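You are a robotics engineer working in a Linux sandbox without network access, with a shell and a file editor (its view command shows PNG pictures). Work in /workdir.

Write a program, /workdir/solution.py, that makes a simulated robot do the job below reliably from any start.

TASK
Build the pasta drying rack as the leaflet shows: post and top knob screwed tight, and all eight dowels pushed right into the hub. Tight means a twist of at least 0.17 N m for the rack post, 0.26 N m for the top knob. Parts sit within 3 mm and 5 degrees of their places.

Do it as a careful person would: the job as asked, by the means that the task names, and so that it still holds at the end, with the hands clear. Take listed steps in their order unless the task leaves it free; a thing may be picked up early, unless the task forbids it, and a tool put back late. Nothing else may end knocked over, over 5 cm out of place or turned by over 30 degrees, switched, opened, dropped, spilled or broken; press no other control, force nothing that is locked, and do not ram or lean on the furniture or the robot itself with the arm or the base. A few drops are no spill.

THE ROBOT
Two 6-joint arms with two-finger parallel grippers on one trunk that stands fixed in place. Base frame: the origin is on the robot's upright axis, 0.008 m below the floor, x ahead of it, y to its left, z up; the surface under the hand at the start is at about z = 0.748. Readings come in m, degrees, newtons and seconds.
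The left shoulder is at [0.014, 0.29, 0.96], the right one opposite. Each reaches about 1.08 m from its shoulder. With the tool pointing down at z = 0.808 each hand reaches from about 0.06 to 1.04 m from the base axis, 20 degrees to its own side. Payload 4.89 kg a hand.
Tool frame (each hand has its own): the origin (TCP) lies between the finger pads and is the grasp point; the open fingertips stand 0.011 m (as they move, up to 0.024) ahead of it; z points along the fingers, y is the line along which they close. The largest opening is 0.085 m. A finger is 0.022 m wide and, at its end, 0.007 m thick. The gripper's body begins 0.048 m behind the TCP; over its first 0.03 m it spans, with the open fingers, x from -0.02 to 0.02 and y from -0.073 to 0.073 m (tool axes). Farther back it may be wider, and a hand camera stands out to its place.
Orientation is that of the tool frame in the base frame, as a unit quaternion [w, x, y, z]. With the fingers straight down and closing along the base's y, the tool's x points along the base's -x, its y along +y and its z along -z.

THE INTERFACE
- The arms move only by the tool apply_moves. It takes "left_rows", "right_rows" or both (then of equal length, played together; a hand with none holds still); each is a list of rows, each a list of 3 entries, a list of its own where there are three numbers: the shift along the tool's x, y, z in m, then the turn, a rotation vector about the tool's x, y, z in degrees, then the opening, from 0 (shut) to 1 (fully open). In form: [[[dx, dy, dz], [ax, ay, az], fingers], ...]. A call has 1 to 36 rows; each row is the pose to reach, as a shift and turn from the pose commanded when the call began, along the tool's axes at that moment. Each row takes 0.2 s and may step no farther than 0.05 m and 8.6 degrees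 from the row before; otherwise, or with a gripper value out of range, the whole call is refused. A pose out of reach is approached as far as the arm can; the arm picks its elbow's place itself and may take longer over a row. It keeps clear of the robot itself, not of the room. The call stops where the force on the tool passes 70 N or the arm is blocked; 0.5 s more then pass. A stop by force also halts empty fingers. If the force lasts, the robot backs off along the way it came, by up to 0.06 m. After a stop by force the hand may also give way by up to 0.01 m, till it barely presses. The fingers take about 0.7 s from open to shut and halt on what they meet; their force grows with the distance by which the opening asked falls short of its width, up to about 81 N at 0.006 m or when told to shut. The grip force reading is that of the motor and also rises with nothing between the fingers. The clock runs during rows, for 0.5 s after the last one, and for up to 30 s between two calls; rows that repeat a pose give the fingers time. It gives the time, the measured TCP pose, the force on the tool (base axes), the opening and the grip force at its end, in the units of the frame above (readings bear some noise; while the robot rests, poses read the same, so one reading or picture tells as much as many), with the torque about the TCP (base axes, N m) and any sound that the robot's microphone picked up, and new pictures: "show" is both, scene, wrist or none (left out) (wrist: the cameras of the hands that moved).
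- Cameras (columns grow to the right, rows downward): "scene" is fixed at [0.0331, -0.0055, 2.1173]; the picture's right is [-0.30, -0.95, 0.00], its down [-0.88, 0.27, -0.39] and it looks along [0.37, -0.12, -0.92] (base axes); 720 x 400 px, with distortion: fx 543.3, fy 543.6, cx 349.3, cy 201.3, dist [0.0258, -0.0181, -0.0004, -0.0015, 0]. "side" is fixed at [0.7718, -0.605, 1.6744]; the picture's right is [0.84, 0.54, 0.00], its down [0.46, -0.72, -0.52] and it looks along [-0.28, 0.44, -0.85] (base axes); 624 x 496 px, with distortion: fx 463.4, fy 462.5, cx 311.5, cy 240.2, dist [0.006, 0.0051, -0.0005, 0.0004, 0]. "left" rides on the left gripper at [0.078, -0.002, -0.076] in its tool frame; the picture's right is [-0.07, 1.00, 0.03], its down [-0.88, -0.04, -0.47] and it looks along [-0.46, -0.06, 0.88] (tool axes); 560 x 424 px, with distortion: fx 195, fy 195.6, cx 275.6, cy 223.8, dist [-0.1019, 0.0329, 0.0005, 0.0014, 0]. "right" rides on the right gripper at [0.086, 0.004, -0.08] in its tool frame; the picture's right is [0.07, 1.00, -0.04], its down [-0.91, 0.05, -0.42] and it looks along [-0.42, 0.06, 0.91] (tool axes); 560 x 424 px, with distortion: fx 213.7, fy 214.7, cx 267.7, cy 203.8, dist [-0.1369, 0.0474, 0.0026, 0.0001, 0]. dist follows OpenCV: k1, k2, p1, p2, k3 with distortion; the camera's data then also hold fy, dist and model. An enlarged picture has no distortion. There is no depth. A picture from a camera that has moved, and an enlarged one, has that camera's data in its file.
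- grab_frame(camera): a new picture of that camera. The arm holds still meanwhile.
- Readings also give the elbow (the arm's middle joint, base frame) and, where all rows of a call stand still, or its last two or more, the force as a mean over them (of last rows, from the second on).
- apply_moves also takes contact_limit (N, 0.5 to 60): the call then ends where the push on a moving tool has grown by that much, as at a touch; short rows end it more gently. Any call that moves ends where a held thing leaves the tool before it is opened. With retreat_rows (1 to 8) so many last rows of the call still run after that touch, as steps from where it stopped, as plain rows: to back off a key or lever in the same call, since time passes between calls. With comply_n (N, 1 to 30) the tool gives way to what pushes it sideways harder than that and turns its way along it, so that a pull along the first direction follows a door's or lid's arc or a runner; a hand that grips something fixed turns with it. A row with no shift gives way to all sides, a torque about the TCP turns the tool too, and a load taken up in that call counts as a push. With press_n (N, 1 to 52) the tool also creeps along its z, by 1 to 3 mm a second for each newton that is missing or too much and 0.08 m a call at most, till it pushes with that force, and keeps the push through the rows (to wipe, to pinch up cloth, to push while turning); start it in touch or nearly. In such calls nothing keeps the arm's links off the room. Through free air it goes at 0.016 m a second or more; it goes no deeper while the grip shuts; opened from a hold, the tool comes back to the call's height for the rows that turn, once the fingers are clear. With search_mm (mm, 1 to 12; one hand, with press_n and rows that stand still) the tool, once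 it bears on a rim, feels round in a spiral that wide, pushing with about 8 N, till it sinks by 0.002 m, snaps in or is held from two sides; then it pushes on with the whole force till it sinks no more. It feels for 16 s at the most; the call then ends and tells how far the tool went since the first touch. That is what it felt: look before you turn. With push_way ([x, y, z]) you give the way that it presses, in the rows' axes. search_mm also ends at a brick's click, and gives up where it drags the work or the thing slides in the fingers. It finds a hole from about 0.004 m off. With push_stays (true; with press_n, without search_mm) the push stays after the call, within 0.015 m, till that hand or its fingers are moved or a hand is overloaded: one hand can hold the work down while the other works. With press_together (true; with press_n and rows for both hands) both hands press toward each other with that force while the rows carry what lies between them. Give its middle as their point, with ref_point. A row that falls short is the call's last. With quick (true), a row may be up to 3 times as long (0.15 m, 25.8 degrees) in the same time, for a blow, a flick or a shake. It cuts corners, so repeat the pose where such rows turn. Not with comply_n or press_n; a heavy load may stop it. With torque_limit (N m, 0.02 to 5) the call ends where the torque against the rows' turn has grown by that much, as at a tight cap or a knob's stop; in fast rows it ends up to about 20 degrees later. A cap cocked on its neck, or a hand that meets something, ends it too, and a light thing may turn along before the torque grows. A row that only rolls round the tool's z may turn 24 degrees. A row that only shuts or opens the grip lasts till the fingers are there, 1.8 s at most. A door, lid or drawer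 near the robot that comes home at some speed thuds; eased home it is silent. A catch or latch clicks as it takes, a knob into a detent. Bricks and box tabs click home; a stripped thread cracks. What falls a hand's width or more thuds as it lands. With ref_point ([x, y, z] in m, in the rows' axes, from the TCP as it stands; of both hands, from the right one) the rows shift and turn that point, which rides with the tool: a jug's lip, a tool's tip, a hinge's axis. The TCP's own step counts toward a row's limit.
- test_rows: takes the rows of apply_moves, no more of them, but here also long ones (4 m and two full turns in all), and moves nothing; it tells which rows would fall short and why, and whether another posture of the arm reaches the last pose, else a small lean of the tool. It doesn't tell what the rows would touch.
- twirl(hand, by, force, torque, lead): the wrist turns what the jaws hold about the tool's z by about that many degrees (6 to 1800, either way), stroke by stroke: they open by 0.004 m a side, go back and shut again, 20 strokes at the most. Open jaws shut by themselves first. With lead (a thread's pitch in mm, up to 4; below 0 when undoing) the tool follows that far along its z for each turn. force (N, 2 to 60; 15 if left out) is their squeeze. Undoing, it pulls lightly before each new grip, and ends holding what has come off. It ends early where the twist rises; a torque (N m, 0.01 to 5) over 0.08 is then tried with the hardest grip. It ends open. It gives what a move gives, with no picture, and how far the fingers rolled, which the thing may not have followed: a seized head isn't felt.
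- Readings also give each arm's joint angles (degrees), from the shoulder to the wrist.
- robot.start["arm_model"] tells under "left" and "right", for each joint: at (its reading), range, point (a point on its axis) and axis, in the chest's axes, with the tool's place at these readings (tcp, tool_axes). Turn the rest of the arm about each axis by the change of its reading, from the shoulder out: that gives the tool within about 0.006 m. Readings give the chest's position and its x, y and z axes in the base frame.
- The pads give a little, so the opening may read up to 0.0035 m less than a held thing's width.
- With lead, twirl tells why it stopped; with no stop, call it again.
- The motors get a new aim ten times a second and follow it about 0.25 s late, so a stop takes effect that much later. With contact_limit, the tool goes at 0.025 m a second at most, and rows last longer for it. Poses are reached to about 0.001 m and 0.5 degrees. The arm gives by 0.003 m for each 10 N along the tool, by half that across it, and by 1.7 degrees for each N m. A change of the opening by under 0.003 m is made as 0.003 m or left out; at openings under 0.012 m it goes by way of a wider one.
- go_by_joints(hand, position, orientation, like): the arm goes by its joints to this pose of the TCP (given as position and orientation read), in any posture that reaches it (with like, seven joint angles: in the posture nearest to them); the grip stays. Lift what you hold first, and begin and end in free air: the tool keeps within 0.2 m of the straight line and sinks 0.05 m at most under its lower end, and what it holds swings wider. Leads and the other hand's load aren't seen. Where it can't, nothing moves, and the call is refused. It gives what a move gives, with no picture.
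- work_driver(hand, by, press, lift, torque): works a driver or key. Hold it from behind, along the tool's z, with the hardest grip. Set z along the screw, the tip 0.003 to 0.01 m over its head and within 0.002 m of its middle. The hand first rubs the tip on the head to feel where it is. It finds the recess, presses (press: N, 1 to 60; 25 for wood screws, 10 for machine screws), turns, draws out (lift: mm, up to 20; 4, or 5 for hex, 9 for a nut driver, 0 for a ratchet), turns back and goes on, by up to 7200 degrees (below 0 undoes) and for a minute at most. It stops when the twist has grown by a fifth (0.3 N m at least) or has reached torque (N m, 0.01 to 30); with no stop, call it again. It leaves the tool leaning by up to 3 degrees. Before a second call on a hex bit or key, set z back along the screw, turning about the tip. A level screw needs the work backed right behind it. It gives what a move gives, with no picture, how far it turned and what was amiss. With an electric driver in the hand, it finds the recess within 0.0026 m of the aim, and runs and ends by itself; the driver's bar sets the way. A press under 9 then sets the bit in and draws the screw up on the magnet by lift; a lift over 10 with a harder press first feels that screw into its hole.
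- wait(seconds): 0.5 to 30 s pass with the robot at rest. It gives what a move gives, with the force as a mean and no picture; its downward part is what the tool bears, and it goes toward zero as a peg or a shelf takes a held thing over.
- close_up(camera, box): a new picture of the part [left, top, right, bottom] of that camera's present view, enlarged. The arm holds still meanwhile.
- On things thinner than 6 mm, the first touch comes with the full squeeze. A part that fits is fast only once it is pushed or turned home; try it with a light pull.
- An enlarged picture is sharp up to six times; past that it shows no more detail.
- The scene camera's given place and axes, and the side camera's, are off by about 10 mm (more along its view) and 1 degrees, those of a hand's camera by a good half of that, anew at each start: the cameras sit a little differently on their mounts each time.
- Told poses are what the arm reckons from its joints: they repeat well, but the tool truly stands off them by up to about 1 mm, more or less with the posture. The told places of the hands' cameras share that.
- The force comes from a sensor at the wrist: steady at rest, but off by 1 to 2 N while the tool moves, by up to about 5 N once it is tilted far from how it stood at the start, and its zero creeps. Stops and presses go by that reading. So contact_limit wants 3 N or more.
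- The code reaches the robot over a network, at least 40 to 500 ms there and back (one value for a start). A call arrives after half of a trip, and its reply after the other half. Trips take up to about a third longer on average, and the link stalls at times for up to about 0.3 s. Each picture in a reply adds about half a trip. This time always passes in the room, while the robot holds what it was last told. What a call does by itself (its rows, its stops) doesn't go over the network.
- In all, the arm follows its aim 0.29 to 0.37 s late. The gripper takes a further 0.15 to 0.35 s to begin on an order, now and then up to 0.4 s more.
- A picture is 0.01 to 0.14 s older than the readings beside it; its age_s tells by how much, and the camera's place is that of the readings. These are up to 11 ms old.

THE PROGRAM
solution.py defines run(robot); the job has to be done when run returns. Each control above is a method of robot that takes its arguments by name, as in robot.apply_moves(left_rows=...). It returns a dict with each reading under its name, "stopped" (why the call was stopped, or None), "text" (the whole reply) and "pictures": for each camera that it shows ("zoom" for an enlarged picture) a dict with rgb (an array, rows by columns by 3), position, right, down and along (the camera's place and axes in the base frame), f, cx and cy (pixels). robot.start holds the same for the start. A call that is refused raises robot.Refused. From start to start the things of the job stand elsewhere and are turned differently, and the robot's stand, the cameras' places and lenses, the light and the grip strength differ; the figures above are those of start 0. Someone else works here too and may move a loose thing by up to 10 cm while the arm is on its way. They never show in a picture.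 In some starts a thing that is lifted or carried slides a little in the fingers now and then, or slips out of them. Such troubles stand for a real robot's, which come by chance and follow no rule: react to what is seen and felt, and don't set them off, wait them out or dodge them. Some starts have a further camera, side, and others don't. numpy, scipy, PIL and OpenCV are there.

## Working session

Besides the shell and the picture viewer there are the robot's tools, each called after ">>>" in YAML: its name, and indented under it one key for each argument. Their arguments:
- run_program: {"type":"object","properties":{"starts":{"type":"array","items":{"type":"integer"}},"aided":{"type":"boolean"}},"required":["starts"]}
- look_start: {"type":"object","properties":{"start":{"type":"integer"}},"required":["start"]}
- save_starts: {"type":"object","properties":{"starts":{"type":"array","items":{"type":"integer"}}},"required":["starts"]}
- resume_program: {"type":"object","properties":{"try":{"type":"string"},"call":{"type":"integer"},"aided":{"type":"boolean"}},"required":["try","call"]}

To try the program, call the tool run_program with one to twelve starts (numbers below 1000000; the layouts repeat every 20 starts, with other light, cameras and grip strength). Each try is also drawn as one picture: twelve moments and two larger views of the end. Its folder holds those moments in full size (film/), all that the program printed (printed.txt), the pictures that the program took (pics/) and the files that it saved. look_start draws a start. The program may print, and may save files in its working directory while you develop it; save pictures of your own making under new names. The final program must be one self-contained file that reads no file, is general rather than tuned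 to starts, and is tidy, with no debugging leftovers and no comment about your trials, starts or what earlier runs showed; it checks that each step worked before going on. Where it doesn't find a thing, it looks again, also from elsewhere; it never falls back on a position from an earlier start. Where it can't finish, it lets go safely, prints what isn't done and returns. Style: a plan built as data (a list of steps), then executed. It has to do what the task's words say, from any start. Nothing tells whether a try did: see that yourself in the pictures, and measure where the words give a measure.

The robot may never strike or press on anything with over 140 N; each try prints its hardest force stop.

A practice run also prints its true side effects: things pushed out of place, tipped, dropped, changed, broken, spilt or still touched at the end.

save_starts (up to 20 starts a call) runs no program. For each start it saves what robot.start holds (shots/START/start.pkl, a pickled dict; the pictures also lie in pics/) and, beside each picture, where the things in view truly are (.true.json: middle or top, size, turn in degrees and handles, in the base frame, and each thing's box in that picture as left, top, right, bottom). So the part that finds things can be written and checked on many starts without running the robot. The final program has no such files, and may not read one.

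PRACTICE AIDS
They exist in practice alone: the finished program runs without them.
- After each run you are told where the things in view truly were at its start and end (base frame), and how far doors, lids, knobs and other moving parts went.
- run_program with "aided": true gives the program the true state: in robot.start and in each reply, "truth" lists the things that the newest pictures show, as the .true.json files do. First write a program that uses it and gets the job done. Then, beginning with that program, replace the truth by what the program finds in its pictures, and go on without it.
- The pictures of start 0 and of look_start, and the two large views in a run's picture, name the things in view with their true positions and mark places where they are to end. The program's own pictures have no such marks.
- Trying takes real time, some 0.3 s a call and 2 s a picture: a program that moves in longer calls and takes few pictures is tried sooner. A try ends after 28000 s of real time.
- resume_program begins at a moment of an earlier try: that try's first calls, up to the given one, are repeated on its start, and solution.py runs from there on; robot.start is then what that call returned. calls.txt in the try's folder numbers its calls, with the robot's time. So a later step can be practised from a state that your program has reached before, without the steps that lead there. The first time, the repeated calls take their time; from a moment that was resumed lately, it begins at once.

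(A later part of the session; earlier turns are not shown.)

```bash
cd /workdir && cat src/00_head.py src/40_fit.py src/42_shapes.py src/45_find.py
```

```text
"""Builds the pasta drying rack: post, hub, eight dowels and top knob, in the leaflet's order.

Lengths are in metres and angles in degrees. A pose is a 4x4 matrix in the base frame. A part's own z runs
along its axis, from its lower (or leading) end. Part sizes are nominal and are scaled by what the cameras measure.
"""
import functools
import itertools
from dataclasses import dataclass, field
from typing import NamedTuple

import cv2
import numpy as np
from scipy import ndimage
from scipy.sparse.csgraph import dijkstra
from scipy.spatial.distance import cdist
from scipy.spatial.transform import Rotation

TABLE_GUESS = 0.745     # height of the table until it is measured
FULL_OPENING = 0.085
MAX_ROWS = 36
ARM_GIVE = 0.0004       # metres for each newton
WRIST_GIVE = 1.7        # degrees for each N m
MOST_PUSH = 62          # newtons on a dowel
LOOSE = 7               # newtons of sliding friction below which a dowel is tried with a pull
DOWEL_DROOP = 0.6       # degrees by which a dowel sinks in its hole's play
SNUG = 0.11             # N m at which a thread is taken to have run down
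FOOT_GRIP = 0.27        # N m from which on the foot may turn on the table
TOO_AWKWARD = 12        # strain beyond which a posture is not used


class Setback(Exception):
    """A step did not work out, but may be tried again."""


# ---------------------------------------------------------------- fitting shapes to the edges in pictures

class Solid:
    """A convex body with a regular outline, from its profile of (radius, height) pairs, lowest first.

    creases numbers the profile's corners that show as lines; those below traced_from are not looked for.
    """

    def __init__(self, profile, sides=32, creases=(), traced_from=0, spacing=0.002):
        profile = np.array(profile, float)
        half = np.pi / sides
        widen = 1 / np.cos(half) if sides <= 8 else 1 + half ** 2 / 3
        corners = np.array([heading(np.degrees(half) * (2 * k - 1)) for k in range(sides + 1)])
        rings = profile[:, :1, None] * widen * corners + profile[:, 1:, None] * UP
        slopes = unit(np.cross(np.diff(corners, axis=0), np.diff(rings[:, 1:], axis=0)))
        normals = np.concatenate([np.tile(-UP, (1, sides, 1)), slopes, np.tile(UP, (1, sides, 1))])
        self.normals = normals.reshape(-1, 3)
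        self.offsets = (normals * np.concatenate([rings[:1, 1:], rings[:, 1:]])).sum(axis=-1).ravel()
        self.corners = rings.reshape(-1, 3)
        marks = []
        for i, k in itertools.product(range(traced_from, len(rings)), range(sides)):
            edges = [(rings[i, k + 1], normals[i, k], i in creases, 1)]
            if i + 1 < len(rings):
                edges.append((rings[i + 1, k], normals[i + 1, k - 1], False, 0))
            for end, beside, crease, fewest in edges:
                count = max(fewest, round(norm(end - rings[i, k]) / spacing))
                marks += [[*(rings[i, k] + (end - rings[i, k]) * (n + 0.5) / count), *unit(end - rings[i, k]),
                           *normals[i + 1, k], *beside, crease] for n in range(count)]
        self.marks = np.reshape(marks, (-1, 13))

    def outline(self, eye):
        """Points on the edges that show from eye, and the edges' directions there."""
        points, along = self.marks[:, :3], self.marks[:, 3:6]
        sight = unit(eye - points)
        one, two = ((self.marks[:, k:k + 3] * sight).sum(axis=1) for k in (6, 9))
        shows = (one * two < 0) | ((self.marks[:, 12] > 0) & (np.minimum(one, two) > 0.08))
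        shows &= np.abs((along * sight).sum(axis=1)) < 0.96
        return points[shows], along[shows]

    def hides(self, eye, points):
        rate = (points - eye) @ self.normals.T
        reached = (self.offsets - self.normals @ eye) / np.where(rate == 0, 1e-12, rate)
        enters = np.where(rate < 0, reached, -np.inf).max(axis=1, initial=0)
        return enters < np.where(rate >= 0, reached, np.inf).min(axis=1, initial=0.998)


@dataclass
class Sight:
    """A shape to be matched in a view. placed gives its pose for a parameter vector; hiders stand in the way."""

    view: View
    shape: list
    placed: callable
    hiders: list = field(default_factory=list)

    def scan(self, values, reach):
        """Lays out the visible edges and measures the picture's contrast across them, reach to either side."""
        frame, eye = self.placed(values), place(self.view.eye)
        bodies = [(solid, inverse(frame)) for solid in self.shape]
        bodies += [(solid, inverse(at)) for shape, at in self.hiders for solid in shape]
        found = []
        for number, solid in enumerate(self.shape):
            points, along = solid.outline(apply(inverse(frame), eye))
            world = apply(frame, points)
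            shows = self.view.covers(self.view.project(world), 4)
            for other, back in bodies[:number] + bodies[number + 1:]:
                shows &= ~other.hides(apply(back, eye), apply(back, world))
            found.append(np.hstack([points, along])[shows])
        self.points, along = np.hsplit(np.vstack(found), 2)
        if len(self.points) < 8:
            raise Setback("a part is out of the camera's view")
        self.pixels = self.pixels_at(values)
        tangent = unit(self.view.project(apply(frame, self.points + 1e-4 * along)) - self.pixels)
        self.normals = tangent[:, ::-1] * [1, -1]
        self.density = self.view.focal[0] / np.median(apply(inverse(self.view.eye) @ frame, self.points)[:, 2])
        span = int(reach * self.density) + 4
        self.steps = np.arange(-span, span + 0.1, 0.5)
        across = self.pixels[:, None] + self.steps[:, None] * self.normals[:, None]
        image = self.view.rgb.astype(np.float32)
        colours = np.mean([sample(image, across + k * tangent[:, None]) for k in (-2, -1, 0, 1, 2)], axis=0)
        change = ndimage.gaussian_filter1d(colours, 1.8, axis=1, order=1, mode="nearest") @ EDGE_CHANNELS.T
        light = ndimage.gaussian_filter1d(colours.mean(axis=2), 16, axis=1, mode="nearest")
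        self.contrast = norm(change) / (light + 25)

    def pixels_at(self, values):
        return self.view.project(apply(self.placed(values), self.points))

    def best_shift(self):
        """The shift of the whole outline that lies on most contrast, as an offset for each of its points."""
        ticks = np.linspace(self.steps[0], self.steps[-1], min(len(self.steps) // 2, 61))
        shifts = np.array([shift for shift in itertools.product(ticks, ticks) if np.hypot(*shift) < ticks[-1]])
        votes = ndimage.gaussian_filter1d(self.contrast / (self.contrast + 0.06), 1 + 0.0008 * self.density, axis=1)
        columns = np.rint((shifts @ self.normals.T - self.steps[0]) * 2).astype(int)
        score = votes[np.arange(len(votes)), columns].mean(axis=1) * (1 - 0.1 * (norm(shifts) / ticks[-1]) ** 2)
        return self.normals @ shifts[score.argmax()]

    def match(self, expected, leeway):
        """Picks, for each point, the clearest edge near the expected offset."""
        middle, before, after = self.contrast[:, 1:-1], self.contrast[:, :-2], self.contrast[:, 2:]
        leeway = 1 + leeway * self.density
        near = np.exp(-0.5 * ((self.steps[1:-1] - np.reshape(expected, (-1, 1))) / leeway) ** 2)
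        merit = middle / (middle + 0.1) * near * ((middle >= before) & (middle > after))
        pick = np.arange(len(merit)), merit.argmax(axis=1)
        bend = np.maximum(2 * middle[pick] - before[pick] - after[pick], 1e-9)
        self.offsets = self.steps[1:-1][pick[1]] + 0.25 * np.clip((after[pick] - before[pick]) / bend, -1, 1)
        self.trust = np.clip(middle[pick] / 0.025 - 0.4, 0, 1) * (merit[pick] > 0)
        self.tolerance = 0.6 * leeway

    def misfit(self, values):
        return ((self.pixels_at(values) - self.pixels) * self.normals).sum(axis=1) - self.offsets

    def support(self, values):
        return float(np.mean(self.trust * (np.abs(self.misfit(values)) < 1 + 0.0003 * self.density)))


EDGE_CHANNELS = np.array([[2.0, -2.0, 0.0], [0.6, 0.6, -1.2], [0.25, 0.25, 0.25]])


def fit(sights, spread, reach, most_leeway=0.0025):
    """Finds the parameters, each expected within its spread of zero, that lay all shapes on their edges.

    Returns them with the share of the outline that lies on an edge, in the worst of the sights.
    """
    spread = np.array(spread, float)
    values = np.zeros(len(spread))
    for number, leeway in enumerate(np.minimum((0.0025, 0.002, 0.0012, 0.0007, 0.0004, 0.0003), most_leeway)):
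        for sight in sights:
            sight.scan(values, 2.5 * leeway if number else reach)
            sight.match(0 if number else sight.best_shift(), leeway)
        for round_ in range(4):
            stiffness, pull = np.eye(len(spread)), -values / spread
            for sight in sights:
                misfit = sight.misfit(values)
                slope = np.array([sight.misfit(values + step) - misfit for step in np.diag(spread * 1e-3)]) * 1e3
                doubt = 1 + (misfit / sight.tolerance) ** 2 if number or round_ else 1
                weight = sight.trust / doubt ** 2 * 60 / len(misfit)
                stiffness += (slope * weight) @ slope.T
                pull -= slope @ (weight * misfit)
            values = values + spread * np.linalg.solve(stiffness, pull)
    return values, min(sight.support(values) for sight in sights)


# ---------------------------------------------------------------- the parts' shapes

FOOT_TOP, FOOT_STUD = 0.022, 0.032
FERRULE, POST_SHOULDER, POST_LENGTH = 0.014, 0.22, 0.269
HUB_FACE, HUB_HEIGHT, HOLE_HEIGHT, HOLE_DEPTH = 0.036, 0.04, 0.012, 0.02
DOWEL_LENGTH = 0.16
KNOB_HEIGHT = 0.034
THREAD_PITCH = 0.00125

FOOT = [Solid([(0.0848, 0.002), (0.0848, 0.019), (0.0844, 0.0205), (0.0833, 0.0216), (0.082, FOOT_TOP)],
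              sides=96, traced_from=1, spacing=0.006)]
POST = [Solid([(0.015, 0), (0.015, FERRULE), (0.015, 0.219), (0.014, POST_SHOULDER)], creases=(1,), spacing=0.004),
        Solid([(0.0071, POST_SHOULDER), (0.0071, 0.258), (0.005, 0.26)], sides=20),
        Solid([(0.0038, 0.26), (0.0038, 0.268), (0.003, POST_LENGTH)], sides=12)]
HUB = [Solid([(HUB_FACE, 0), (HUB_FACE, 0.024)], sides=8, creases=(0, 1)),
       Solid([(0.018, 0.024), (0.018, 0.038), (0.016, HUB_HEIGHT)], creases=(1,)),
       Solid([(0.0075, -0.0002), (0.0075, 0)], sides=80)]
DOWEL = [Solid([(0.0048, 0), (0.006, 0.0012), (0.006, 0.1588), (0.0048, DOWEL_LENGTH)], sides=40, spacing=0.004)]
KNOB = [Solid([(0.0046, -0.0002), (0.0046, 0)], sides=32),
        Solid([(0.015, 0), (0.015, 0.012)], sides=48, creases=(0,)),
        Solid([(0.0145, 0.012), (0.018, 0.0164), (0.018, 0.027), (0.0174, 0.0292), (0.0156, 0.0312), (0.0127, 0.0329),
               (0.009, 0.0343), (0.004, 0.0352)], sides=48)]
BLOCK = [Solid([(1, 0), (1, 1)], sides=4, traced_from=2)]


def block(start, end, half_x, half_y):
    """The matrix that stretches BLOCK from start to end."""
    return pose(start, np.column_stack([[half_x, 0, 0], [0, half_y, 0], np.subtract(end, start)]))


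def fingertip_reach(opening):
    return 0.024 - 0.057 + np.sqrt(0.057 ** 2 - (opening / 2 - 0.006) ** 2)


def gripper_hiders(tool, opening):
    """Blocks that cover a gripper, a little generously."""
    tip, half = fingertip_reach(opening), opening / 2
    blocks = [block([0, 0, -0.14], [0, 0, -0.062], 0.035, 0.04), block([0, 0, -0.07], [0, 0, -0.048], 0.02, 0.03)]
    for side in (1, -1):
        flip = np.array([1, side, 1])
        blocks += [block(flip * [0, half + 0.0045, tip - 0.045], flip * [0, half + 0.0035, tip + 0.002], 0.013, 0.0055),
                   block(flip * [0, half + 0.019, tip - 0.05], flip * [0, half + 0.007, tip - 0.004], 0.011, 0.008),
                   block(flip * [0, 0.036, -0.075], flip * [0, half + 0.017, tip - 0.041], 0.022, 0.022)]
    return [(BLOCK, tool @ matrix) for matrix in blocks]


# ---------------------------------------------------------------- finding things on the table by their colours

GREEN = 0   # the first of the colour classes: table, marble, light wood, red wood


def ramp(values, low, high):
    return np.clip((values - low) / (high - low), 0, 1)


def level_grid(middle, half, cell):
    """Points on a level plane; the first index runs along x, the second along y."""
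    x, y = (np.arange(-size, size, cell) for size in np.broadcast_to(half, 2))
    return np.stack(np.meshgrid(x, y, [0.0], indexing="ij"), axis=-1)[:, :, 0] + middle


def unhidden(view, hiders):
    """1 where the picture shows neither the own gripper nor one of the hiders."""
    mask = np.ones(view.rgb.shape[:2], np.float32)
    for shape, at in gripper_hiders(view.tool, view.opening) + list(hiders):
        for solid in shape:
            corners = apply(at, solid.corners)
            corners = corners[apply(inverse(view.eye), corners)[:, 2] > 0.005]
            if len(corners) > 2:
                cv2.fillConvexPoly(mask, cv2.convexHull(view.project(corners).astype(np.int32)), 0)
    return cv2.erode(mask, np.ones((5, 5)))


def colour_classes(view, usable):
    """Each pixel's likeness to table, marble, light wood and red wood, judged against the table's colour."""
    red, green, blue = np.log(cv2.GaussianBlur(view.rgb.astype(np.float32), (0, 0), 0.8) + 8).transpose(2, 0, 1)
    tones = np.dstack([red - green, green - blue, green])
    pixels = view.project(level_grid([0.65, -0.05, TABLE_GUESS], (0.35, 0.6), 0.005))
    lying = sample(tones, pixels)[view.covers(pixels) & (sample(usable, pixels) > 0.5)]
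    if len(lying) < 50:
        return np.zeros((*usable.shape, 4), np.float32)
    greenness = 0.4 * lying[:, 1] - lying[:, 0]
    table = np.median(lying[greenness > np.percentile(greenness, 88) - 0.07], axis=0)
    redder, yellower, lighter = (tones - table).transpose(2, 0, 1)
    warm = ramp(redder + 0.5 * yellower, 0.17, 0.3)
    foreign = ramp(redder - 0.4 * np.minimum(yellower, 0.05), 0.055, 0.105)
    blond = ramp(lighter - 2 * (redder - 0.33), -0.7, -0.25)
    return np.dstack([(1 - foreign) * ramp(lighter, -1.2, -0.9) * ramp(lighter, 0.65, 0.45),
                      np.maximum(foreign * ramp(lighter, -0.15, 0.1), ramp(lighter, 0.3, 0.5)) * (1 - warm),
                      warm * blond, warm * (1 - blond)]).astype(np.float32)


def glassy(view, green):
    """Where thin lines on the table's colour betray a clear thing."""
    light = np.log(view.rgb.mean(axis=2, dtype=np.float32) + 8)
    lines = np.abs(cv2.GaussianBlur(light, (0, 0), 0.8) - ndimage.median_filter(light, 9)) > 0.033
    lines &= ndimage.binary_erosion(ndimage.binary_closing(green > 0.5, iterations=3), iterations=4)
    strokes = ndimage.label(lines, np.ones((3, 3)))[0]
    lines &= np.bincount(strokes.ravel())[strokes] >= 12
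    return ndimage.binary_closing(ndimage.binary_dilation(lines, iterations=3), iterations=8)


@dataclass(frozen=True)
class Pattern:
    """How a thing looks from above: a disc or bar of some colours, with other colours around it."""

    colours: tuple
    around: tuple
    radius: float
    length: float = 0.0


class TopView:
    """The colour classes of some pictures, laid flat on one level plane."""

    def __init__(self, views, middle, half, cell, hiders=(), mind_glass=False):
        self.points, self.cell = level_grid(middle, half, cell), cell
        total, weight, self.greens = 0, 0, []
        for view in views:
            usable, pixels = unhidden(view, hiders), view.project(self.points)
            steepness = unit(place(view.eye) - self.points)[..., 2]
            share = view.covers(pixels) * sample(usable, pixels) * ramp(steepness, 0.35, 1) ** 2
            classes = colour_classes(view, usable)
            self.greens.append((view, cv2.erode(classes[..., GREEN] * usable, np.ones((3, 3)))))
            if mind_glass:
                classes[glassy(view, classes[..., GREEN]), GREEN] = 0
            total = total + sample(classes, pixels) * share[..., None]
            weight = weight + share
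        self.classes = (total / (weight + 1e-4)[..., None]).astype(np.float32)

    def share(self, colours, points):
        """How much of the given colours lies at the given places."""
        cells = (points - self.points[0, 0])[None, :, 1::-1] / self.cell
        return float((sample(self.classes, cells) @ np.array(colours)).mean())

    def seen_through(self, points):
        """For a two-dimensional array of places in the air: whether some picture shows bare table behind them."""
        return np.any([view.covers(view.project(points)) & (sample(green, view.project(points)) > 0.7)
                       for view, green in self.greens], axis=0)

    def find(self, pattern, scale, least):
        """Places that look like the pattern, best first, as (score, point, yaw of a bar)."""
        radius, length = pattern.radius * scale, pattern.length * scale
        inner, outer = (self.classes @ np.float32(colours) for colours in (pattern.colours, pattern.around))
        size = np.ceil((length / 2 + radius + 0.015) / self.cell)
        offsets = level_grid([self.cell / 2, self.cell / 2, 0], (size + 0.5) * self.cell - 1e-9, self.cell)
        yaws = np.arange(0, 180, 3) if length else [0]

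        def outside(points, yaw):
            if not length:
                return norm(points) - radius
            return np.maximum(np.abs(points @ heading(yaw)) - length / 2, np.abs(points @ heading(yaw + 90)) - radius)

        def mean_under(image, kernel):
            return cv2.filter2D(image, -1, np.float32(kernel / kernel.sum()), borderType=cv2.BORDER_CONSTANT)

        scores = []
        for yaw in yaws:
            gap = outside(offsets, yaw)
            border = ramp(gap, 0.001, 0.004) * ramp(gap, 0.014, 0.008)
            scores.append(mean_under(inner, ramp(gap, 0.0005, -0.002)) + mean_under(outer, border) - 1)
        best, best_yaw = np.max(scores, axis=0), np.argmax(scores, axis=0)
        found = []
        while best.max() > least:
            cell = np.unravel_index(best.argmax(), best.shape)
            found.append((float(best[cell]), self.points[cell], yaws[best_yaw[cell]]))
            best[outside(self.points - self.points[cell], yaws[best_yaw[cell]]) < 0.008] = 0
        return found
```

```bash
cd /workdir && cat src/60_hand.py; ls dev; cat dev/mk.sh dev/cases.py dev/lg.sh
```

```text
# ---------------------------------------------------------------- the robot's hands

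class Rig:
    """The robot, its latest readings and its two hands."""

    def __init__(self, robot):
        self.robot, self.reading = robot, robot.start
        self.hands = [Hand(self, side) for side in ("left", "right")]

    def other(self, hand):
        return self.hands[hand is self.hands[0]]

    def play(self, tracks, **options):
        """Takes each hand through its list of poses. Returns why the move was cut short, or None."""
        length = max(map(len, tracks.values()))
        tracks = {hand: track + track[-1:] * (length - len(track)) for hand, track in tracks.items()}
        for first in range(0, length, MAX_ROWS):
            pieces = {hand: track[first:first + MAX_ROWS] for hand, track in tracks.items()}
            rows = {hand.side + "_rows": hand.rows(piece) for hand, piece in pieces.items()}
            self.reading = self.robot.apply_moves(**rows, **options)
            stopped = self.reading["stopped"]
            for hand, piece in pieces.items():
                hand.aim = hand.now if stopped else piece[-1]
            for hand in self.hands:
                hand.check_load(hand in pieces and "left the tool" in self.reading["text"])
            if stopped:
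                return stopped
        return None


class Hand:
    """One arm with its gripper and camera. aim is the pose last commanded, now the one measured."""

    def __init__(self, rig, side):
        self.rig, self.side = rig, side
        self.arm = Arm(rig.reading["arm_model"][side], np.array(rig.reading["chest position"]))
        self.aim, self.opening = self.now, FULL_OPENING
        self.camera = Camera(rig.reading["pictures"][side], self.now)
        self.flank = np.sign(self.arm.base[1])
        self.rest = pose([0.48, 0.5 * self.flank, 1.2], leaning(0))
        self.rest_angles = self.arm.solve(self.rest)
        self.load = None

    def read(self, name):
        return np.array(self.rig.reading[f"{self.side}_{name}"], float)

    @property
    def now(self):
        return pose(self.read("position"), Rotation.from_quat(np.roll(self.read("orientation"), -1)).as_matrix())

    @property
    def angles(self):
        solved = self.arm.solve(self.now)
        return self.read("joint angles")[Arm.JOINTS] if solved is None else solved

    @property
    def width(self):
        return float(self.read("grip_width"))

    @property
    def riders(self):
        """Balls, in the tool's frame, for the gripper and what it carries."""
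        carried = [self.load.balls] if self.load else []
        return np.vstack([GRIPPER_BALLS, finger_balls(max(self.width, self.opening)), *carried])

    def outward(self, point):
        """The yaw in which this arm reaches for a point."""
        return bearing(point - self.arm.base)

    def rows(self, track):
        rows, last = [], np.zeros(3)
        for step in inverse(self.aim) @ np.array(track):
            turn = rotation_vector(step)
            last = min(turn, turn - 360 * unit(turn), key=lambda option: norm(option - last))
            rows.append([place(step).tolist(), last.tolist(), float(np.clip(self.opening / FULL_OPENING, 0, 1))])
        return rows

    def play(self, track, **options):
        return self.rig.play({self: track}, **options)

    def follow(self, track):
        if self.play(track):
            raise Setback(f"the {self.side} hand was stopped on its way")

    def glide(self, goal, step=0.03):
        self.follow(line(self.aim, goal, step) + [goal])

    def trim(self):
        """In free air, draws aim toward the measured pose; the arm's own scatter is only partly followed."""
        error = inverse(self.aim) @ self.now
        change = np.concatenate([place(error), rotation_vector(error)])
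        self.aim = self.aim @ nudge(change * (0.35 if norm(change[:3]) < 0.0013 and norm(change[3:]) < 0.4 else 1))

    def move(self, goal, step=0.03):
        self.glide(goal, step)
        self.trim()

    def settle(self, goal, step=0.03):
        """Goes to a pose in free air and takes out what error is left."""
        for _ in range(3):
            self.glide(goal, step)
            if norm(place(self.now) - place(goal)) < 0.0006:
                break
            self.trim()

    def feel(self, goal, step=0.0015, force=5):
        """Creeps toward a pose, and tells whether something was touched on the way."""
        return bool(self.play(line(self.aim, goal, step), contact_limit=force))

    def grip(self, opening):
        self.opening = opening
        self.play([self.aim])

    def wrench(self):
        """Force and torque on the tool at the end of the last move."""
        return np.array([self.read("ft_force"), self.read("ft_torque")])

    def weigh(self):
        """Force and torque on the tool at rest."""
        self.play([self.aim] * 3)
        return self.wrench()

    def holds_fast(self, way, distance):
        """Whether the gripped part resists a light pull."""
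        start, zero = self.aim, self.weigh()[0]
        self.glide(shifted(start, way * distance), 0.001)
        pull = (zero - self.weigh()[0]) @ way
        self.glide(start, 0.001)
        return pull > 2

    def check_load(self, reported_gone):
        if self.load and (reported_gone or self.width < 0.6 * self.load.width):
            name, self.load = self.load.kind.name, None
            raise Setback(f"the {name} slipped out of the {self.side} hand")

    def track_through(self, postures):
        """Tool poses, one a row, along straight lines in joint space."""
        fine = np.vstack([np.linspace(a, b, 2 + int(2 * np.abs(b - a).max())) for a, b in zip(postures, postures[1:])])
        tools = self.arm.forward(fine)[0]
        steps = inverse(tools[:-1]) @ tools[1:]
        pace = 0.6 if self.load else 1
        effort = np.cumsum(np.maximum(norm(place(steps)) / 0.04, norm(rotation_vector(steps)) / 7.2)) / pace
        marks = np.linspace(0, effort[-1], int(effort[-1]) + 2)[1:-1]
        return list(tools[np.searchsorted(effort, marks)]) + [tools[-1]]

    def picture(self):
        picture = self.rig.robot.grab_frame(camera=self.side)["pictures"][self.side]
        return View(picture, self.camera, self.width)

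    def close_up(self, points, margin=12):
        """An enlarged picture that takes in the given points."""
        wide = View(self.camera.wide, self.camera, self.width, told=self.now @ self.camera.seat)
        pixels = np.clip(wide.project(points), 0, wide.size)
        low, high = pixels.min(axis=0) - margin, pixels.max(axis=0) + margin
        half = wide.size / 2 * np.clip(((high - low) / wide.size).max(), 1 / 6, 1)
        centre = np.clip((low + high) / 2, half, wide.size - half)
        box = np.concatenate([centre - half, centre + half]).round().astype(int).tolist()
        picture = self.rig.robot.close_up(camera=self.side, box=box)["pictures"]["zoom"]
        return View(picture, self.camera, self.width)

cand.py
cases.py
collect.py
collect2.py
drop_check.py
drops.py
ds.py
dv.py
e1.py
e10.py
e2.py
e3.py
e4.py
e5.py
e6.py
e7.py
e8.py
e9.py
e_drop.py
e_knob.py
e_upset.py
from.sh
kin0.py
lg.sh
lib0.py
mk.sh
mont.py
p.py
peek.py
plan_check.py
pr.sh
room_check.py
sag.py
st.py
stats.py
sum.py
t.py
t2.py
tile.py
wrap.py
#!/bin/bash
# usage: mk.sh ["dict(...)" [experiment.py]]   (no args: clean build)
cd /workdir; cat src/*.py > solution.py
if [ -n "$1" ]; then echo "CFG=$1" >> solution.py; cat dev/wrap.py $2 >> solution.py; fi
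python3 -c "import solution"
# offline replay of recorded fits
from st import *
import types,time
NAMES={'foot':'marble foot','post':'rack post','hub':'rack hub','dowel':'drying dowel','knob':'top knob'}
def load(f):
    c=types.SimpleNamespace(**pickle.load(open(f,'rb'))); V=[]
    for d in c.views:
        v=View.__new__(View); v.__dict__.update(d); v.rgb=cv2.imdecode(d['rgb'],1); v.camera=types.SimpleNamespace(seat=d['camera'][0],correction=d['camera'][1]); V.append(v)
    c.views=V; c.kind=KINDS[c.kind]; c.opts['hiders']=[(globals()[n],at) for n,at in c.opts['hiders']]
    c.b=Builder.__new__(Builder); c.b.scale=c.scale; c.b.base=c.base; c.name=f.split('runs/')[1].replace('cases/','')[:-4]
    return c
def err(c,part):
    m=c.b.along(part,c.kind.length/2); T=[t for t in c.truth if t['name']==NAMES[c.kind.name]]
    return min(((m-t['centre'])*1000 for t in T),key=norm).round(1) if T else np.full(3,np.nan)
import st as _st
_fit=_st.fit; LAST={}
def _f(sights,*a):
    r=_fit(sights,*a); LAST['s']=(sights,r[0]); return r
_st.fit=_f
def draw():
    sights,x=LAST['s']; ims=[]
    for q in sights:
        im=q.view.rgb.copy(); ok=(np.abs(q.misfit(x))<1+0.0003*q.density)&(q.trust>0.3)
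        for p,o in zip(q.pixels_at(x),ok): cv2.circle(im,tuple(np.rint(p*16).astype(int).tolist()),16,(0,255,255) if o else (255,0,0),-1,cv2.LINE_AA,4)
        cv2.putText(im,'%.2f'%q.support(x),(3,32),0,.5,(255,255,0)); ims.append(cv2.resize(im,(560,424))[...,::-1])
    return np.hstack(ims)
#!/bin/bash
# lg.sh run from to [width]
awk -v a=$2 -v b=$3 '{if(substr($1,1,1)=="[") n=substr($1,2)+0; if(n>=a&&n<=b)print}' /workdir/runs/$1/log.txt | grep -v "changed by as much" | sed 's/, / /g; s/  */ /g; s/np.float64//g; s/ [0-9]*s\]/]/; s/ ax \[[^]]*\]//; s/ true yaw [-0-9.]*//; s/\[ /[/g' | cut -c1-${4:-170}
```

```bash
cd /workdir && ls runs/043_start120 runs/043_start120/cases runs/043_start120/fits | head -80; grep -n "locate\|Trying" runs/043_start120/log.txt | cut -c1-220 | head -40
```

```text
runs/043_start120:
calls.txt
cases
film
film.png
fits
log.txt
pics
printed.txt
room.png
solution.py
state

runs/043_start120/cases:
0038_locate_knob.pkl
0040_take_knob.pkl
0051_locate_knob.pkl
0055_locate_post.pkl
0057_take_post.pkl
0063_sight_load_post.pkl
0064_sight_rack_foot.pkl
0072_sight_rack_post.pkl
0128_locate_hub.pkl
0131_take_hub.pkl
0137_sight_load_hub.pkl
0138_sight_rack_post.pkl
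0149_sight_rack_hub.pkl
0154_sight_rack_hub.pkl
0155_sight_rack_hub.pkl
0157_sight_rack_hub.pkl
0161_locate_dowel.pkl
0163_take_dowel.pkl
0170_sight_rack_hub.pkl
0173_sight_load_dowel.pkl
0188_sight_load_dowel.pkl
0199_sight_rack_hub.pkl
0203_locate_dowel.pkl
0205_take_dowel.pkl
0214_sight_rack_hub.pkl
0217_sight_load_dowel.pkl
0234_sight_load_dowel.pkl
0245_sight_rack_hub.pkl
0249_locate_dowel.pkl
0251_locate_dowel.pkl
0253_locate_dowel.pkl
0255_locate_dowel.pkl
0257_take_dowel.pkl
0263_sight_rack_hub.pkl
0266_sight_load_dowel.pkl
0269_sight_load_dowel.pkl
0272_sight_load_dowel.pkl
0283_sight_load_dowel.pkl
0285_sight_rack_hub.pkl
0288_sight_load_dowel.pkl
0291_sight_load_dowel.pkl
0311_sight_rack_hub.pkl
0315_sight_rack_hub.pkl
0316_sight_rack_hub.pkl
0318_sight_rack_hub.pkl
0322_locate_dowel.pkl
0324_locate_dowel.pkl
0326_locate_dowel.pkl
0328_locate_dowel.pkl
0330_take_dowel.pkl
0339_sight_rack_hub.pkl
0342_sight_load_dowel.pkl
0362_sight_rack_hub.pkl
0366_sight_rack_hub.pkl
0367_sight_rack_hub.pkl
0370_sight_rack_hub.pkl
0374_locate_dowel.pkl
0376_locate_dowel.pkl
0378_take_dowel.pkl
0384_sight_rack_hub.pkl
0387_sight_load_dowel.pkl
0403_sight_load_dowel.pkl
0424_sight_rack_hub.pkl
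0428_locate_dowel.pkl
0430_locate_dowel.pkl
0432_take_dowel.pkl
9:[38 102s] locate knob at [ 634 -381  766] ax [-0.  0.  1.] sup 1.00 err [-0.5  1.1 -0. ] true yaw 11.0 tilt 0 1
13:[51 129s] locate knob at [ 631 -470  766] ax [0. 0. 1.] sup 1.00 err [-0.4  0.4  0. ] true yaw -22.0 tilt 0 1
15:[55 137s] locate post at [454 -60 783] ax [ 0.313 -0.95  -0.005] sup 0.98 err [-0.7  0.1 -0.8] true yaw 18.0 tilt 90 1
58:[128 283s] locate hub at [573 -18 770] ax [-0.001 -0.001  1.   ] sup 0.94 err [-0.5  1.1 -0.4] true yaw -90.0 tilt 0 1
73:[161 354s] locate dowel at [ 466 -482  772] ax [0.946 0.323 0.012] sup 1.00 err [-0.3  0.8 -1.5] true yaw -71.0 tilt 90 1
85:[203 435s] locate dowel at [ 457 -437  772] ax [0.947 0.322 0.012] sup 1.00 err [-1.2  0.6 -1.6] true yaw -71.0 tilt 90 1
97:[255 538s] locate dowel at [ 509 -439  769] ax [ 0.286 -0.949  0.136] sup 0.71 err [ 70.5 -44.7  -4.6] true yaw -71.0 tilt 90 2
109:[291 607s] PRINT Trying to push dowel 3 into the hub: the dowel cannot be made out in the fingers
122:[328 700s] locate dowel at [ 510 -446  769] ax [ 0.258 -0.957  0.132] sup 0.73 err [ 67.9 -45.9  -4.8] true yaw -73.0 tilt 90 2
127:[342 734s] PRINT Trying to push dowel 3 into the hub: the dowel cannot be made out in the fingers
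140:[376 820s] locate dowel at [ 484 -532  773] ax [ 0.957  0.29  -0.008] sup 1.00 err [-0.2  0.9 -0.6] true yaw -73.0 tilt 90 2
155:[430 916s] locate dowel at [ 512 -445  769] ax [ 0.253 -0.957  0.146] sup 0.77 err [ 67.8 -46.4  -4.5] true yaw -73.0 tilt 90 2
157:[432 922s] PRINT Trying to push dowel 4 into the hub: the dowel has moved
168:[470 1005s] locate dowel at [595 192 773] ax [-0.714  0.701  0.005] sup 1.00 err [ 0.   0.5 -0.5] true yaw -134.0 tilt 90 2
183:[524 1096s] locate dowel at [559 165 774] ax [-0.714  0.7    0.008] sup 1.00 err [ 0.6  0.8 -0.1] true yaw -134.0 tilt 90 2
195:[572 1178s] locate dowel at [627 230 774] ax [-0.712  0.702  0.007] sup 1.00 err [-0.1  0.6 -0.2] true yaw -135.0 tilt 90 2
207:[619 1270s] locate dowel at [657 265 774] ax [-0.712  0.702  0.008] sup 1.00 err [ 0.2  1.1 -0.3] true yaw -135.0 tilt 90 2
224:[678 1368s] locate dowel at [ 514 -449  764] ax [ 0.269 -0.96   0.081] sup 0.79 err [ 70.4 -49.8 -10.5] true yaw -73.0 tilt 90 2
232:[698 1413s] PRINT Trying to push dowel 8 into the hub: the dowel cannot be lined up with its hole
245:[732 1500s] locate dowel at [ 514 -458  767] ax [-0.309  0.947  0.081] sup 0.77 err [ 68.  -55.1  -7.2] true yaw -73.0 tilt 90 2
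249:[743 1530s] PRINT Trying to push dowel 8 into the hub: the dowel cannot be made out in the fingers
261:[780 1624s] PRINT Trying to push dowel 8 into the hub: the dowel is not where it was seen
272:[814 1701s] locate dowel at [646 174 768] ax [0.693 0.719 0.048] sup 0.79 err [ -29.7  268.4 -251.7] true yaw -10.0 tilt 92 2
278:[833 1747s] PRINT Trying to push dowel 8 into the hub: the dowel cannot be made out in the fingers
291:[868 1841s] PRINT Trying to push dowel 8 into the hub: the dowel is not where it was seen
302:[898 1908s] locate dowel at [ 512 -457  773] ax [-0.323  0.94   0.113] sup 0.79 err [ 66.8 -53.3  -1.1] true yaw -73.0 tilt 90 2
310:[918 1954s] PRINT Trying to push dowel 8 into the hub: the dowel cannot be lined up with its hole
323:[956 2050s] locate dowel at [ 511 -459  773] ax [-0.322  0.94   0.113] sup 0.77 err [ 67.6 -53.5  -1.3] true yaw -73.0 tilt 90 2
331:[976 2094s] PRINT Trying to push dowel 8 into the hub: the dowel cannot be lined up with its hole
```

```bash
cd /workdir && cat dev/wrap.py dev/cand.py dev/st.py dev/mont.py; dev/lg.sh 043_start120 243 258; ls runs/043_start120/pics | sed -n 50,75p | tr '\n' ' '
```

```text
# ======== development wrapper (not part of the final program)
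import pickle as _pk, time as _tm, traceback as _tb, os as _os, builtins as _bi, sys as _sys
np.set_printoptions(precision=3,suppress=True,linewidth=200)
class _D: n=0; fit=0; f=None; t0=_tm.time(); clock=0; truth=[]; b=None; fails=0
def log(*a):
    _D.f=_D.f or open('log.txt','w'); _bi.print(f'[{_D.n} {_D.clock:.0f}s]',*a,file=_D.f,flush=True)
def print(*a):
    log('PRINT',*a); _bi.print(*a); _D.fails+=1
    if _D.fails>CFG.get('fails',99) : raise _Stop()
class _Stop(Exception): pass
class _Proxy:
    def __init__(s,r): s._r=r; s.start=r.start; s.Refused=r.Refused
    def __getattr__(s,name):
        def call(**k):
            r=getattr(s._r,name)(**k); _D.n+=1; _D.clock=r.get('clock',_D.clock)
            if r.get('truth'): _D.truth=r['truth']
            if name=='apply_moves':
                extra=[l[:150] for l in r['text'].split('\n') if l and not l.startswith(('left_','right_','chest','clock','left joints','right joints','hardest','stops so'))]
                if extra: log('  note',extra)
                who=[f.name for f in _tb.extract_stack()]
                for h in('left','right'):
                    if h+'_rows' in k and set(who)&set(CFG.get('trace',())): log('   ',who[-4],h[0],len(k[h+'_rows']),r[h+'_position'],'Z',(Rotation.from_quat(np.roll(r[h+'_orientation'],-1)).as_matrix()[:2,2]*57.3).round(1),'F',r[h+'_ft_force'],'T',r[h+'_ft_torque'],'w',r[h+'_grip_width'],r[h+'_gripper_force'])
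            return r
        return call
_fit=fit
def fit(sights,*a):
    x,sup=_fit(sights,*a); _D.last=(sights,x,sup)
    who=[f.name for f in _tb.extract_stack() if f.name in('calibrate','locate','take','sight_rack','sight_load','press_dowel')][-1:]
    key=(id(sights[0].view),id(sights[0].shape)); 
    if key!=getattr(_D,'key',None): _D.key=key; _D.best=-1; _D.fit+=1
    if sup>_D.best:
        _D.best=sup; ims=[]
        for q in sights[:2]:
            im=q.view.rgb.copy(); ok=(np.abs(q.misfit(x))<1+0.0003*q.density)&(q.trust>0.3)
            for p,o in zip(q.pixels_at(x),ok): cv2.circle(im,tuple(np.rint(p*16).astype(int).tolist()),16,(0,255,255) if o else (255,0,0),-1,cv2.LINE_AA,4)
            ims.append(cv2.resize(im,(560,424)))
        im=np.hstack(ims)
        cv2.putText(im,'%.2f'%sup,(3,32),0,.5,(255,255,0)); _os.makedirs('fits',exist_ok=True); cv2.imwrite(f'fits/{_D.n:03d}_{"".join(who)}.jpg',im[...,::-1])
    return x,sup
def _dump(name,views,**k):
    V=[]
    for v in views:
        d=dict(v.__dict__); d['rgb']=cv2.imencode('.jpg',v.rgb,[cv2.IMWRITE_JPEG_QUALITY,97,cv2.IMWRITE_JPEG_SAMPLING_FACTOR,cv2.IMWRITE_JPEG_SAMPLING_FACTOR_444])[1]; d['camera']=(v.camera.seat,v.camera.correction); V.append(d)
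    _os.makedirs('cases',exist_ok=True); _pk.dump(dict(views=V,truth=_D.truth,**k),open(f'cases/{_D.n:04d}_{name}.pkl','wb'))
_best_fit=Bench.best_fit
def _bf(b,views,kind,guesses,*a,**k):
    r=_best_fit(b,views,kind,guesses,*a,**k)
    who=[f.name for f in _tb.extract_stack() if f.name in('locate','take','sight_rack','sight_load','press_dowel')][-1]
    shapes={id(globals()[n]):n for n in('FOOT','POST','HUB','DOWEL','KNOB','BLOCK')}
    k=dict(k,hiders=[(shapes[id(s)],at) for s,at in k.get('hiders',())])
    _dump(who+'_'+kind.name,views,kind=kind.name,guesses=guesses,args=a,opts=k,scale=b.scale,base=b.base,result=r,now=[h.now for h in b.hands]); return r
Bench.best_fit=_bf
_NAMES={'foot':'marble foot','post':'rack post','hub':'rack hub','dowel':'drying dowel','knob':'top knob'}
def _err(b,kind,part):
    c=b.along(part,(0.032 if kind.name=='foot' else kind.length)/2); T=[t for t in _D.truth if t['name']==_NAMES[kind.name]]
    s=f'{kind.name} at {(c*1000).round().astype(int)} ax {axis_of(part)} sup {_D.best:.2f}'
    if T: t=min(T,key=lambda t:norm(c-t['centre'])); s+=f" err {((c-t['centre'])*1000).round(1)} true yaw {t['yaw']} tilt {t['tilt']}"
    return s
def _hook(cls,name,after):
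    if not hasattr(cls,name): return
    f=getattr(cls,name)
    def g(*a,**k):
        r=f(*a,**k); after(r,*a,**k); return r
    setattr(cls,name,g)
_hook(Bench,'locate',lambda r,b,kind,*a,**k:log('locate',_err(b,kind,r.part),len(r.views)))
_hook(Bench,'take',lambda r,b,*a,**k:log('fetched',r.side,'w',r.width,'in_hand',place(r.load.in_hand)*1000,axis_of(r.load.in_hand)))
_hook(Bench,'calibrate',lambda r,b,h:log('calibrated',h.side,place(h.camera.correction)*1000,'s %.4f'%b.scale,_err(b,FOOT_KIND,pose(b.base))))
_hook(Bench,'find_parts',lambda r,b,v:log('spots',{k.name:[tuple((p[:2]*1000).round().astype(int).tolist()) for p,*_ in s] for k,s in b.spots.items()}))
_hook(Bench,'map_room',lambda r,b,v:cv2.imwrite('room.png',(b.pilot.room.heights.clip(0,1)**.5*255).astype(np.uint8)[::-1,::-1]))
_hook(Builder,'sight_rack',lambda r,b,h,kind,*a,**k:log('rack',h.side,_err(b,kind,r),'yaw %.1f'%b.hub_yaw))
_hook(Builder,'sight_load',lambda r,b,h,*a,**k:log('load',_err(b,h.load.kind,r),'in_hand',place(h.load.in_hand)*1000,axis_of(h.load.in_hand)))
_hook(Builder,'take_stance',lambda r,b,s,*a,**k:log('stance',s.hand.side,'tilt',s.tilt,s.low,s.high))
_hook(Builder,'screw_down',lambda r,b,s,t:log('screw_down turned',b.turned_by[t.kind]))
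_hook(Builder,'tighten',lambda r,*a,**k:log('tighten',r))
_hook(Stance,'twist',lambda r,s,z:log('   twist %.2f at %.1f'%(r,s.angle),(s.hand.wrench()-z)[0].round(1)))
def _team(r,b,*a):
    if b.team is not getattr(_D,'team',None): _D.team=b.team; log('team way %.0f'%bearing(b.team.way),'offset',b.team.offset*1000)
_hook(Builder,'form_team',_team)
_push=Builder.push
def _p2(b,way,*a,**k):
    hand=b.team.pusher; play=b.rig.play; T=[]; p0=place(hand.now); f0=hand.wrench()[0]
    def pl(tr,**o):
        r=play(tr,**o); T.append('%.0f:%.0f%s'%((place(hand.now)-p0)@way*1000,(f0-hand.wrench()[0])@way,'w'*(len(tr[hand])>6))); return r
    b.rig.play=pl
    try: return _push(b,way,*a,**k)
    finally: del b.rig.play; log('  trace',' '.join(T[1:-1]))
Builder.push=_p2
_hook(Builder,'push',lambda r,b,w,t,*a,**k:log('pushed %.1f of %.1f sliding %.0f home %s'%(r.gone*1000,t*1000,r.sliding,r.home)))
def _route(r,p,h,e):
    c=max(p.crowding(h,np.linspace(a,b,30)).max() for a,b in zip(r,r[1:]))
    if c>0.6: log('  route',h.side,len(r),'crowding %.2f'%c,'ends',p.crowding(h,[r[0],r[-1]]))
_hook(Pilot,'route',_route)
def _grasps(r,b,find,*a):
    if find.top: log('grasp cost %.2f'%r[0],r[1].side,'z',axis_of(r[3]).round(2))
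_hook(Bench,'best_grasp',_grasps); _hook(Bench,'grasp_by_middle',_grasps)
_hook(Hand,'holds_fast',lambda r,h,*a:log('holds_fast',r))
_hook(Builder,'hold_foot',lambda r,b,h:log('hold_foot',r is not None,axis_of(h.now),h.wrench()[0]))
_KINDS={k.name:k for k in(FOOT_KIND,POST_KIND,HUB_KIND,DOWEL_KIND,KNOB_KIND)}
class _P(_pk.Pickler):
    def persistent_id(s,o):
        if isinstance(o,Kind): return ('kind',o.name)
        if isinstance(o,_Proxy): return ('robot',0)
        if isinstance(o,type) and o.__module__==__name__: return ('class',o.__name__)
        if isinstance(o,View) or isinstance(o,np.ndarray) and (o.size>1e6 or o.shape==(424,560)): return ('field',0)
def _state(robot,b):
    T=robot.grab_frame(camera='side' if 'side' in robot.start['pictures'] else 'scene').get('truth') or []; _D.n+=1
    g=lambda n:[t for t in T if t['name']==n]; s=' '.join(f"{n[-4:]} {(np.array(t['centre'])*1000).round().astype(int)} y{t['yaw']:.0f} t{t['tilt']}" for n in('marble foot','rack post','rack hub','top knob') for t in g(n))
    log('TRUE',s)
    for h in g('rack hub'):
        D=[(np.array(t['centre'])-h['centre']) for t in g('drying dowel')]
        log('DOWELS',sorted((round((bearing(d)-h['yaw'])/45)%8,round(float(norm(level(d))-.096*b.scale)*1000,1),round(float(d[2]+.008*b.scale)*1000,1)) for d in D if norm(d)<.13 and h['centre'][2]>.9))
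_run=run
def run(robot):
    global PLAN,Builder
    px=_Proxy(robot); B=Builder; first=0
    if CFG.get('state'):
        class U(_pk.Unpickler):
            def persistent_load(s,i): return {'kind':lambda:_KINDS[i[1]],'robot':lambda:px,'class':lambda:globals()[i[1]],'field':lambda:None}[i[0]]()
        first,_D.n,b=U(open(CFG['state'],'rb')).load(); r=b.pilot.room
        r.field=np.float32(ndimage.distance_transform_edt(~(np.arange(0,.8,.01)<=r.heights[...,None]))*.01); Builder=lambda r:b
    def stepper(i,name,f):
        def g(b,*a):
            _D.b=b; log('== STEP',i,name,'real %.0f'%(_tm.time()-_D.t0))
            if i>2 and _D.truth: _state(robot,b)
            if i: _os.makedirs('state',exist_ok=True); _P(open(f'state/{i:02d}_{_D.n}.pkl','wb')).dump((i,_D.n,b))
            if i>=CFG.get('stop',99): raise _Stop()
            return f(b,*a)
        return g
    PLAN=[(p[0],stepper(i,*p[:2]),*p[2:]) for i,p in enumerate(PLAN)][first:]
    try:
        if 'experiment' in globals(): experiment(b if CFG.get('state') else B(px),px)
        else: _run(px)
    except _Stop: pass
    except Exception: log(_tb.format_exc()); _bi.print('CRASH')
    log('END real %.0f'%(_tm.time()-_D.t0))
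from st import *
import json
def views(run,names,b):
    out=[]
    for n in names:
        p=json.load(open(f'/workdir/runs/{run}/pics/{n}.json')); p['rgb']=cv2.imread(f'/workdir/runs/{run}/pics/{n}.png')[...,::-1].copy()
        out.append(View(p,b.hands['right' in n].camera,.085))
    return out
if __name__=='__main__':
    run='039_start115'; b=state(run,4,1); V=views(run,['195_right','196_left','198_left','201_right'],b); V[1].opening=.02
    top=TopView(V,[0.68,0,b.table+.024],(0.5,0.9),0.002,b.rack_hiders()); kind=HUB_KIND; room=b.pilot.room
    ring=np.array([[heading(yaw)*0.7*kind.radius for yaw in range(0,360,30)]])
    for s,p,y in top.find(kind.pattern,b.scale,.25)[:12]:
        print('%.2f'%s,p,'through %.2f'%top.seen_through(p+ring).mean(),'dist %.3f'%room.distance(p[None])[0],'bare %.2f'%room.top.share((1,0,0,0),p+ring[0]),room.beyond_edges(p).max()<0)
# load a saved Builder state offline
import sys,glob,pickle; sys.path.insert(0,'/workdir/dev')
for f in sorted(glob.glob('/workdir/src/*.py')): exec(open(f).read())
np.set_printoptions(precision=3,suppress=True,linewidth=200)
KINDS={k.name:k for k in(FOOT_KIND,POST_KIND,HUB_KIND,DOWEL_KIND,KNOB_KIND)}
def state(run,step,n=0):
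    class U(pickle.Unpickler):
        def persistent_load(s,i): return {'kind':lambda:KINDS[i[1]],'robot':lambda:None,'class':lambda:globals()[i[1]],'field':lambda:None}[i[0]]()
    b=U(open(sorted(glob.glob(f'/workdir/runs/{run}/state/{step:02d}_*'))[n],'rb')).load()[2]; r=b.pilot.room
    r.field=np.float32(ndimage.distance_transform_edt(~(np.arange(0,.8,.01)<=r.heights[...,None]))*.01); return b
def put(h,tool):
    h.rig.reading[h.side+'_position']=place(tool); h.rig.reading[h.side+'_orientation']=np.roll(Rotation.from_matrix(tool[:3,:3]).as_quat(),1); h.aim=tool
import sys,cv2,numpy as np,glob
ims=[]
for a in sys.argv[1:]:
    for f in sorted(glob.glob(a)):
        I=cv2.imread(f)
        for im in (np.hsplit(I,2) if I.shape[1]>1000 else [I]):
            im=cv2.resize(im,(560,424)); cv2.putText(im,f.split('/')[-1],(3,415),0,.5,(255,255,255)); ims.append(im)
n=4 if len(ims)>6 else 2
while len(ims)%n: ims.append(ims[0]*0)
cv2.imwrite('/workdir/viz/a.png',np.vstack([np.hstack(ims[k:k+n]) for k in range(0,len(ims),n)]))
[245] rack left hub at [659 -196 1031] sup 0.78 err [0.2 0.2 -0.7] tilt 0 yaw 175.3
[255] locate dowel at [509 -439 769] sup 0.71 err [70.5 -44.7 -4.6] tilt 90 2
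[255] grasp cost 0.26 right z [0.16 -0.52 -0.84]
051_zoom.png 064_right.json 064_right.png 065_zoom.json 065_zoom.png 068_right.json 068_right.png 070_zoom.json 070_zoom.png 073_zoom.json 073_zoom.png 081_zoom.json 081_zoom.png 082_zoom.json 082_zoom.png 089_side.json 089_side.png 091_zoom.json 091_zoom.png 1000_side.json 1000_side.png 1002_zoom.json 1002_zoom.png 1006_zoom.json 1006_zoom.png 1007_zoom.json 
```

```bash
cd /workdir && grep -n "grab_frame\|close_up" runs/043_start120/calls.txt | awk -F: '$1>243 && $1<260' | cut -c1-120; ls runs/043_start120/pics | grep png | sort -n | awk -F_ '$1>285 && $1<325' | tr '\n' ' '
```

```text
245:245 518.9 s close_up
247:247 522.3 s grab_frame
249:249 524.8 s close_up
251:251 528.8 s close_up
253:253 533.6 s close_up
255:255 538.4 s close_up
257:257 544.0 s close_up
288_zoom.png 290_zoom.png 292_zoom.png 294_zoom.png 296_zoom.png 303_zoom.png 305_zoom.png 306_zoom.png 308_zoom.png 309_zoom.png 311_zoom.png 312_zoom.png 323_zoom.png 324_zoom.png 
```

```bash
cd /workdir && ls runs/043_start120/pics | grep png | sort -n | awk -F_ '$1>280 && $1<290' | tr '\n' ' '; cd runs/043_start120; python3 ../../dev/mont.py pics/286_right.png fits/249_locate.jpg fits/251_locate.jpg
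```

```text
283_zoom.png 285_right.png 288_zoom.png 
```

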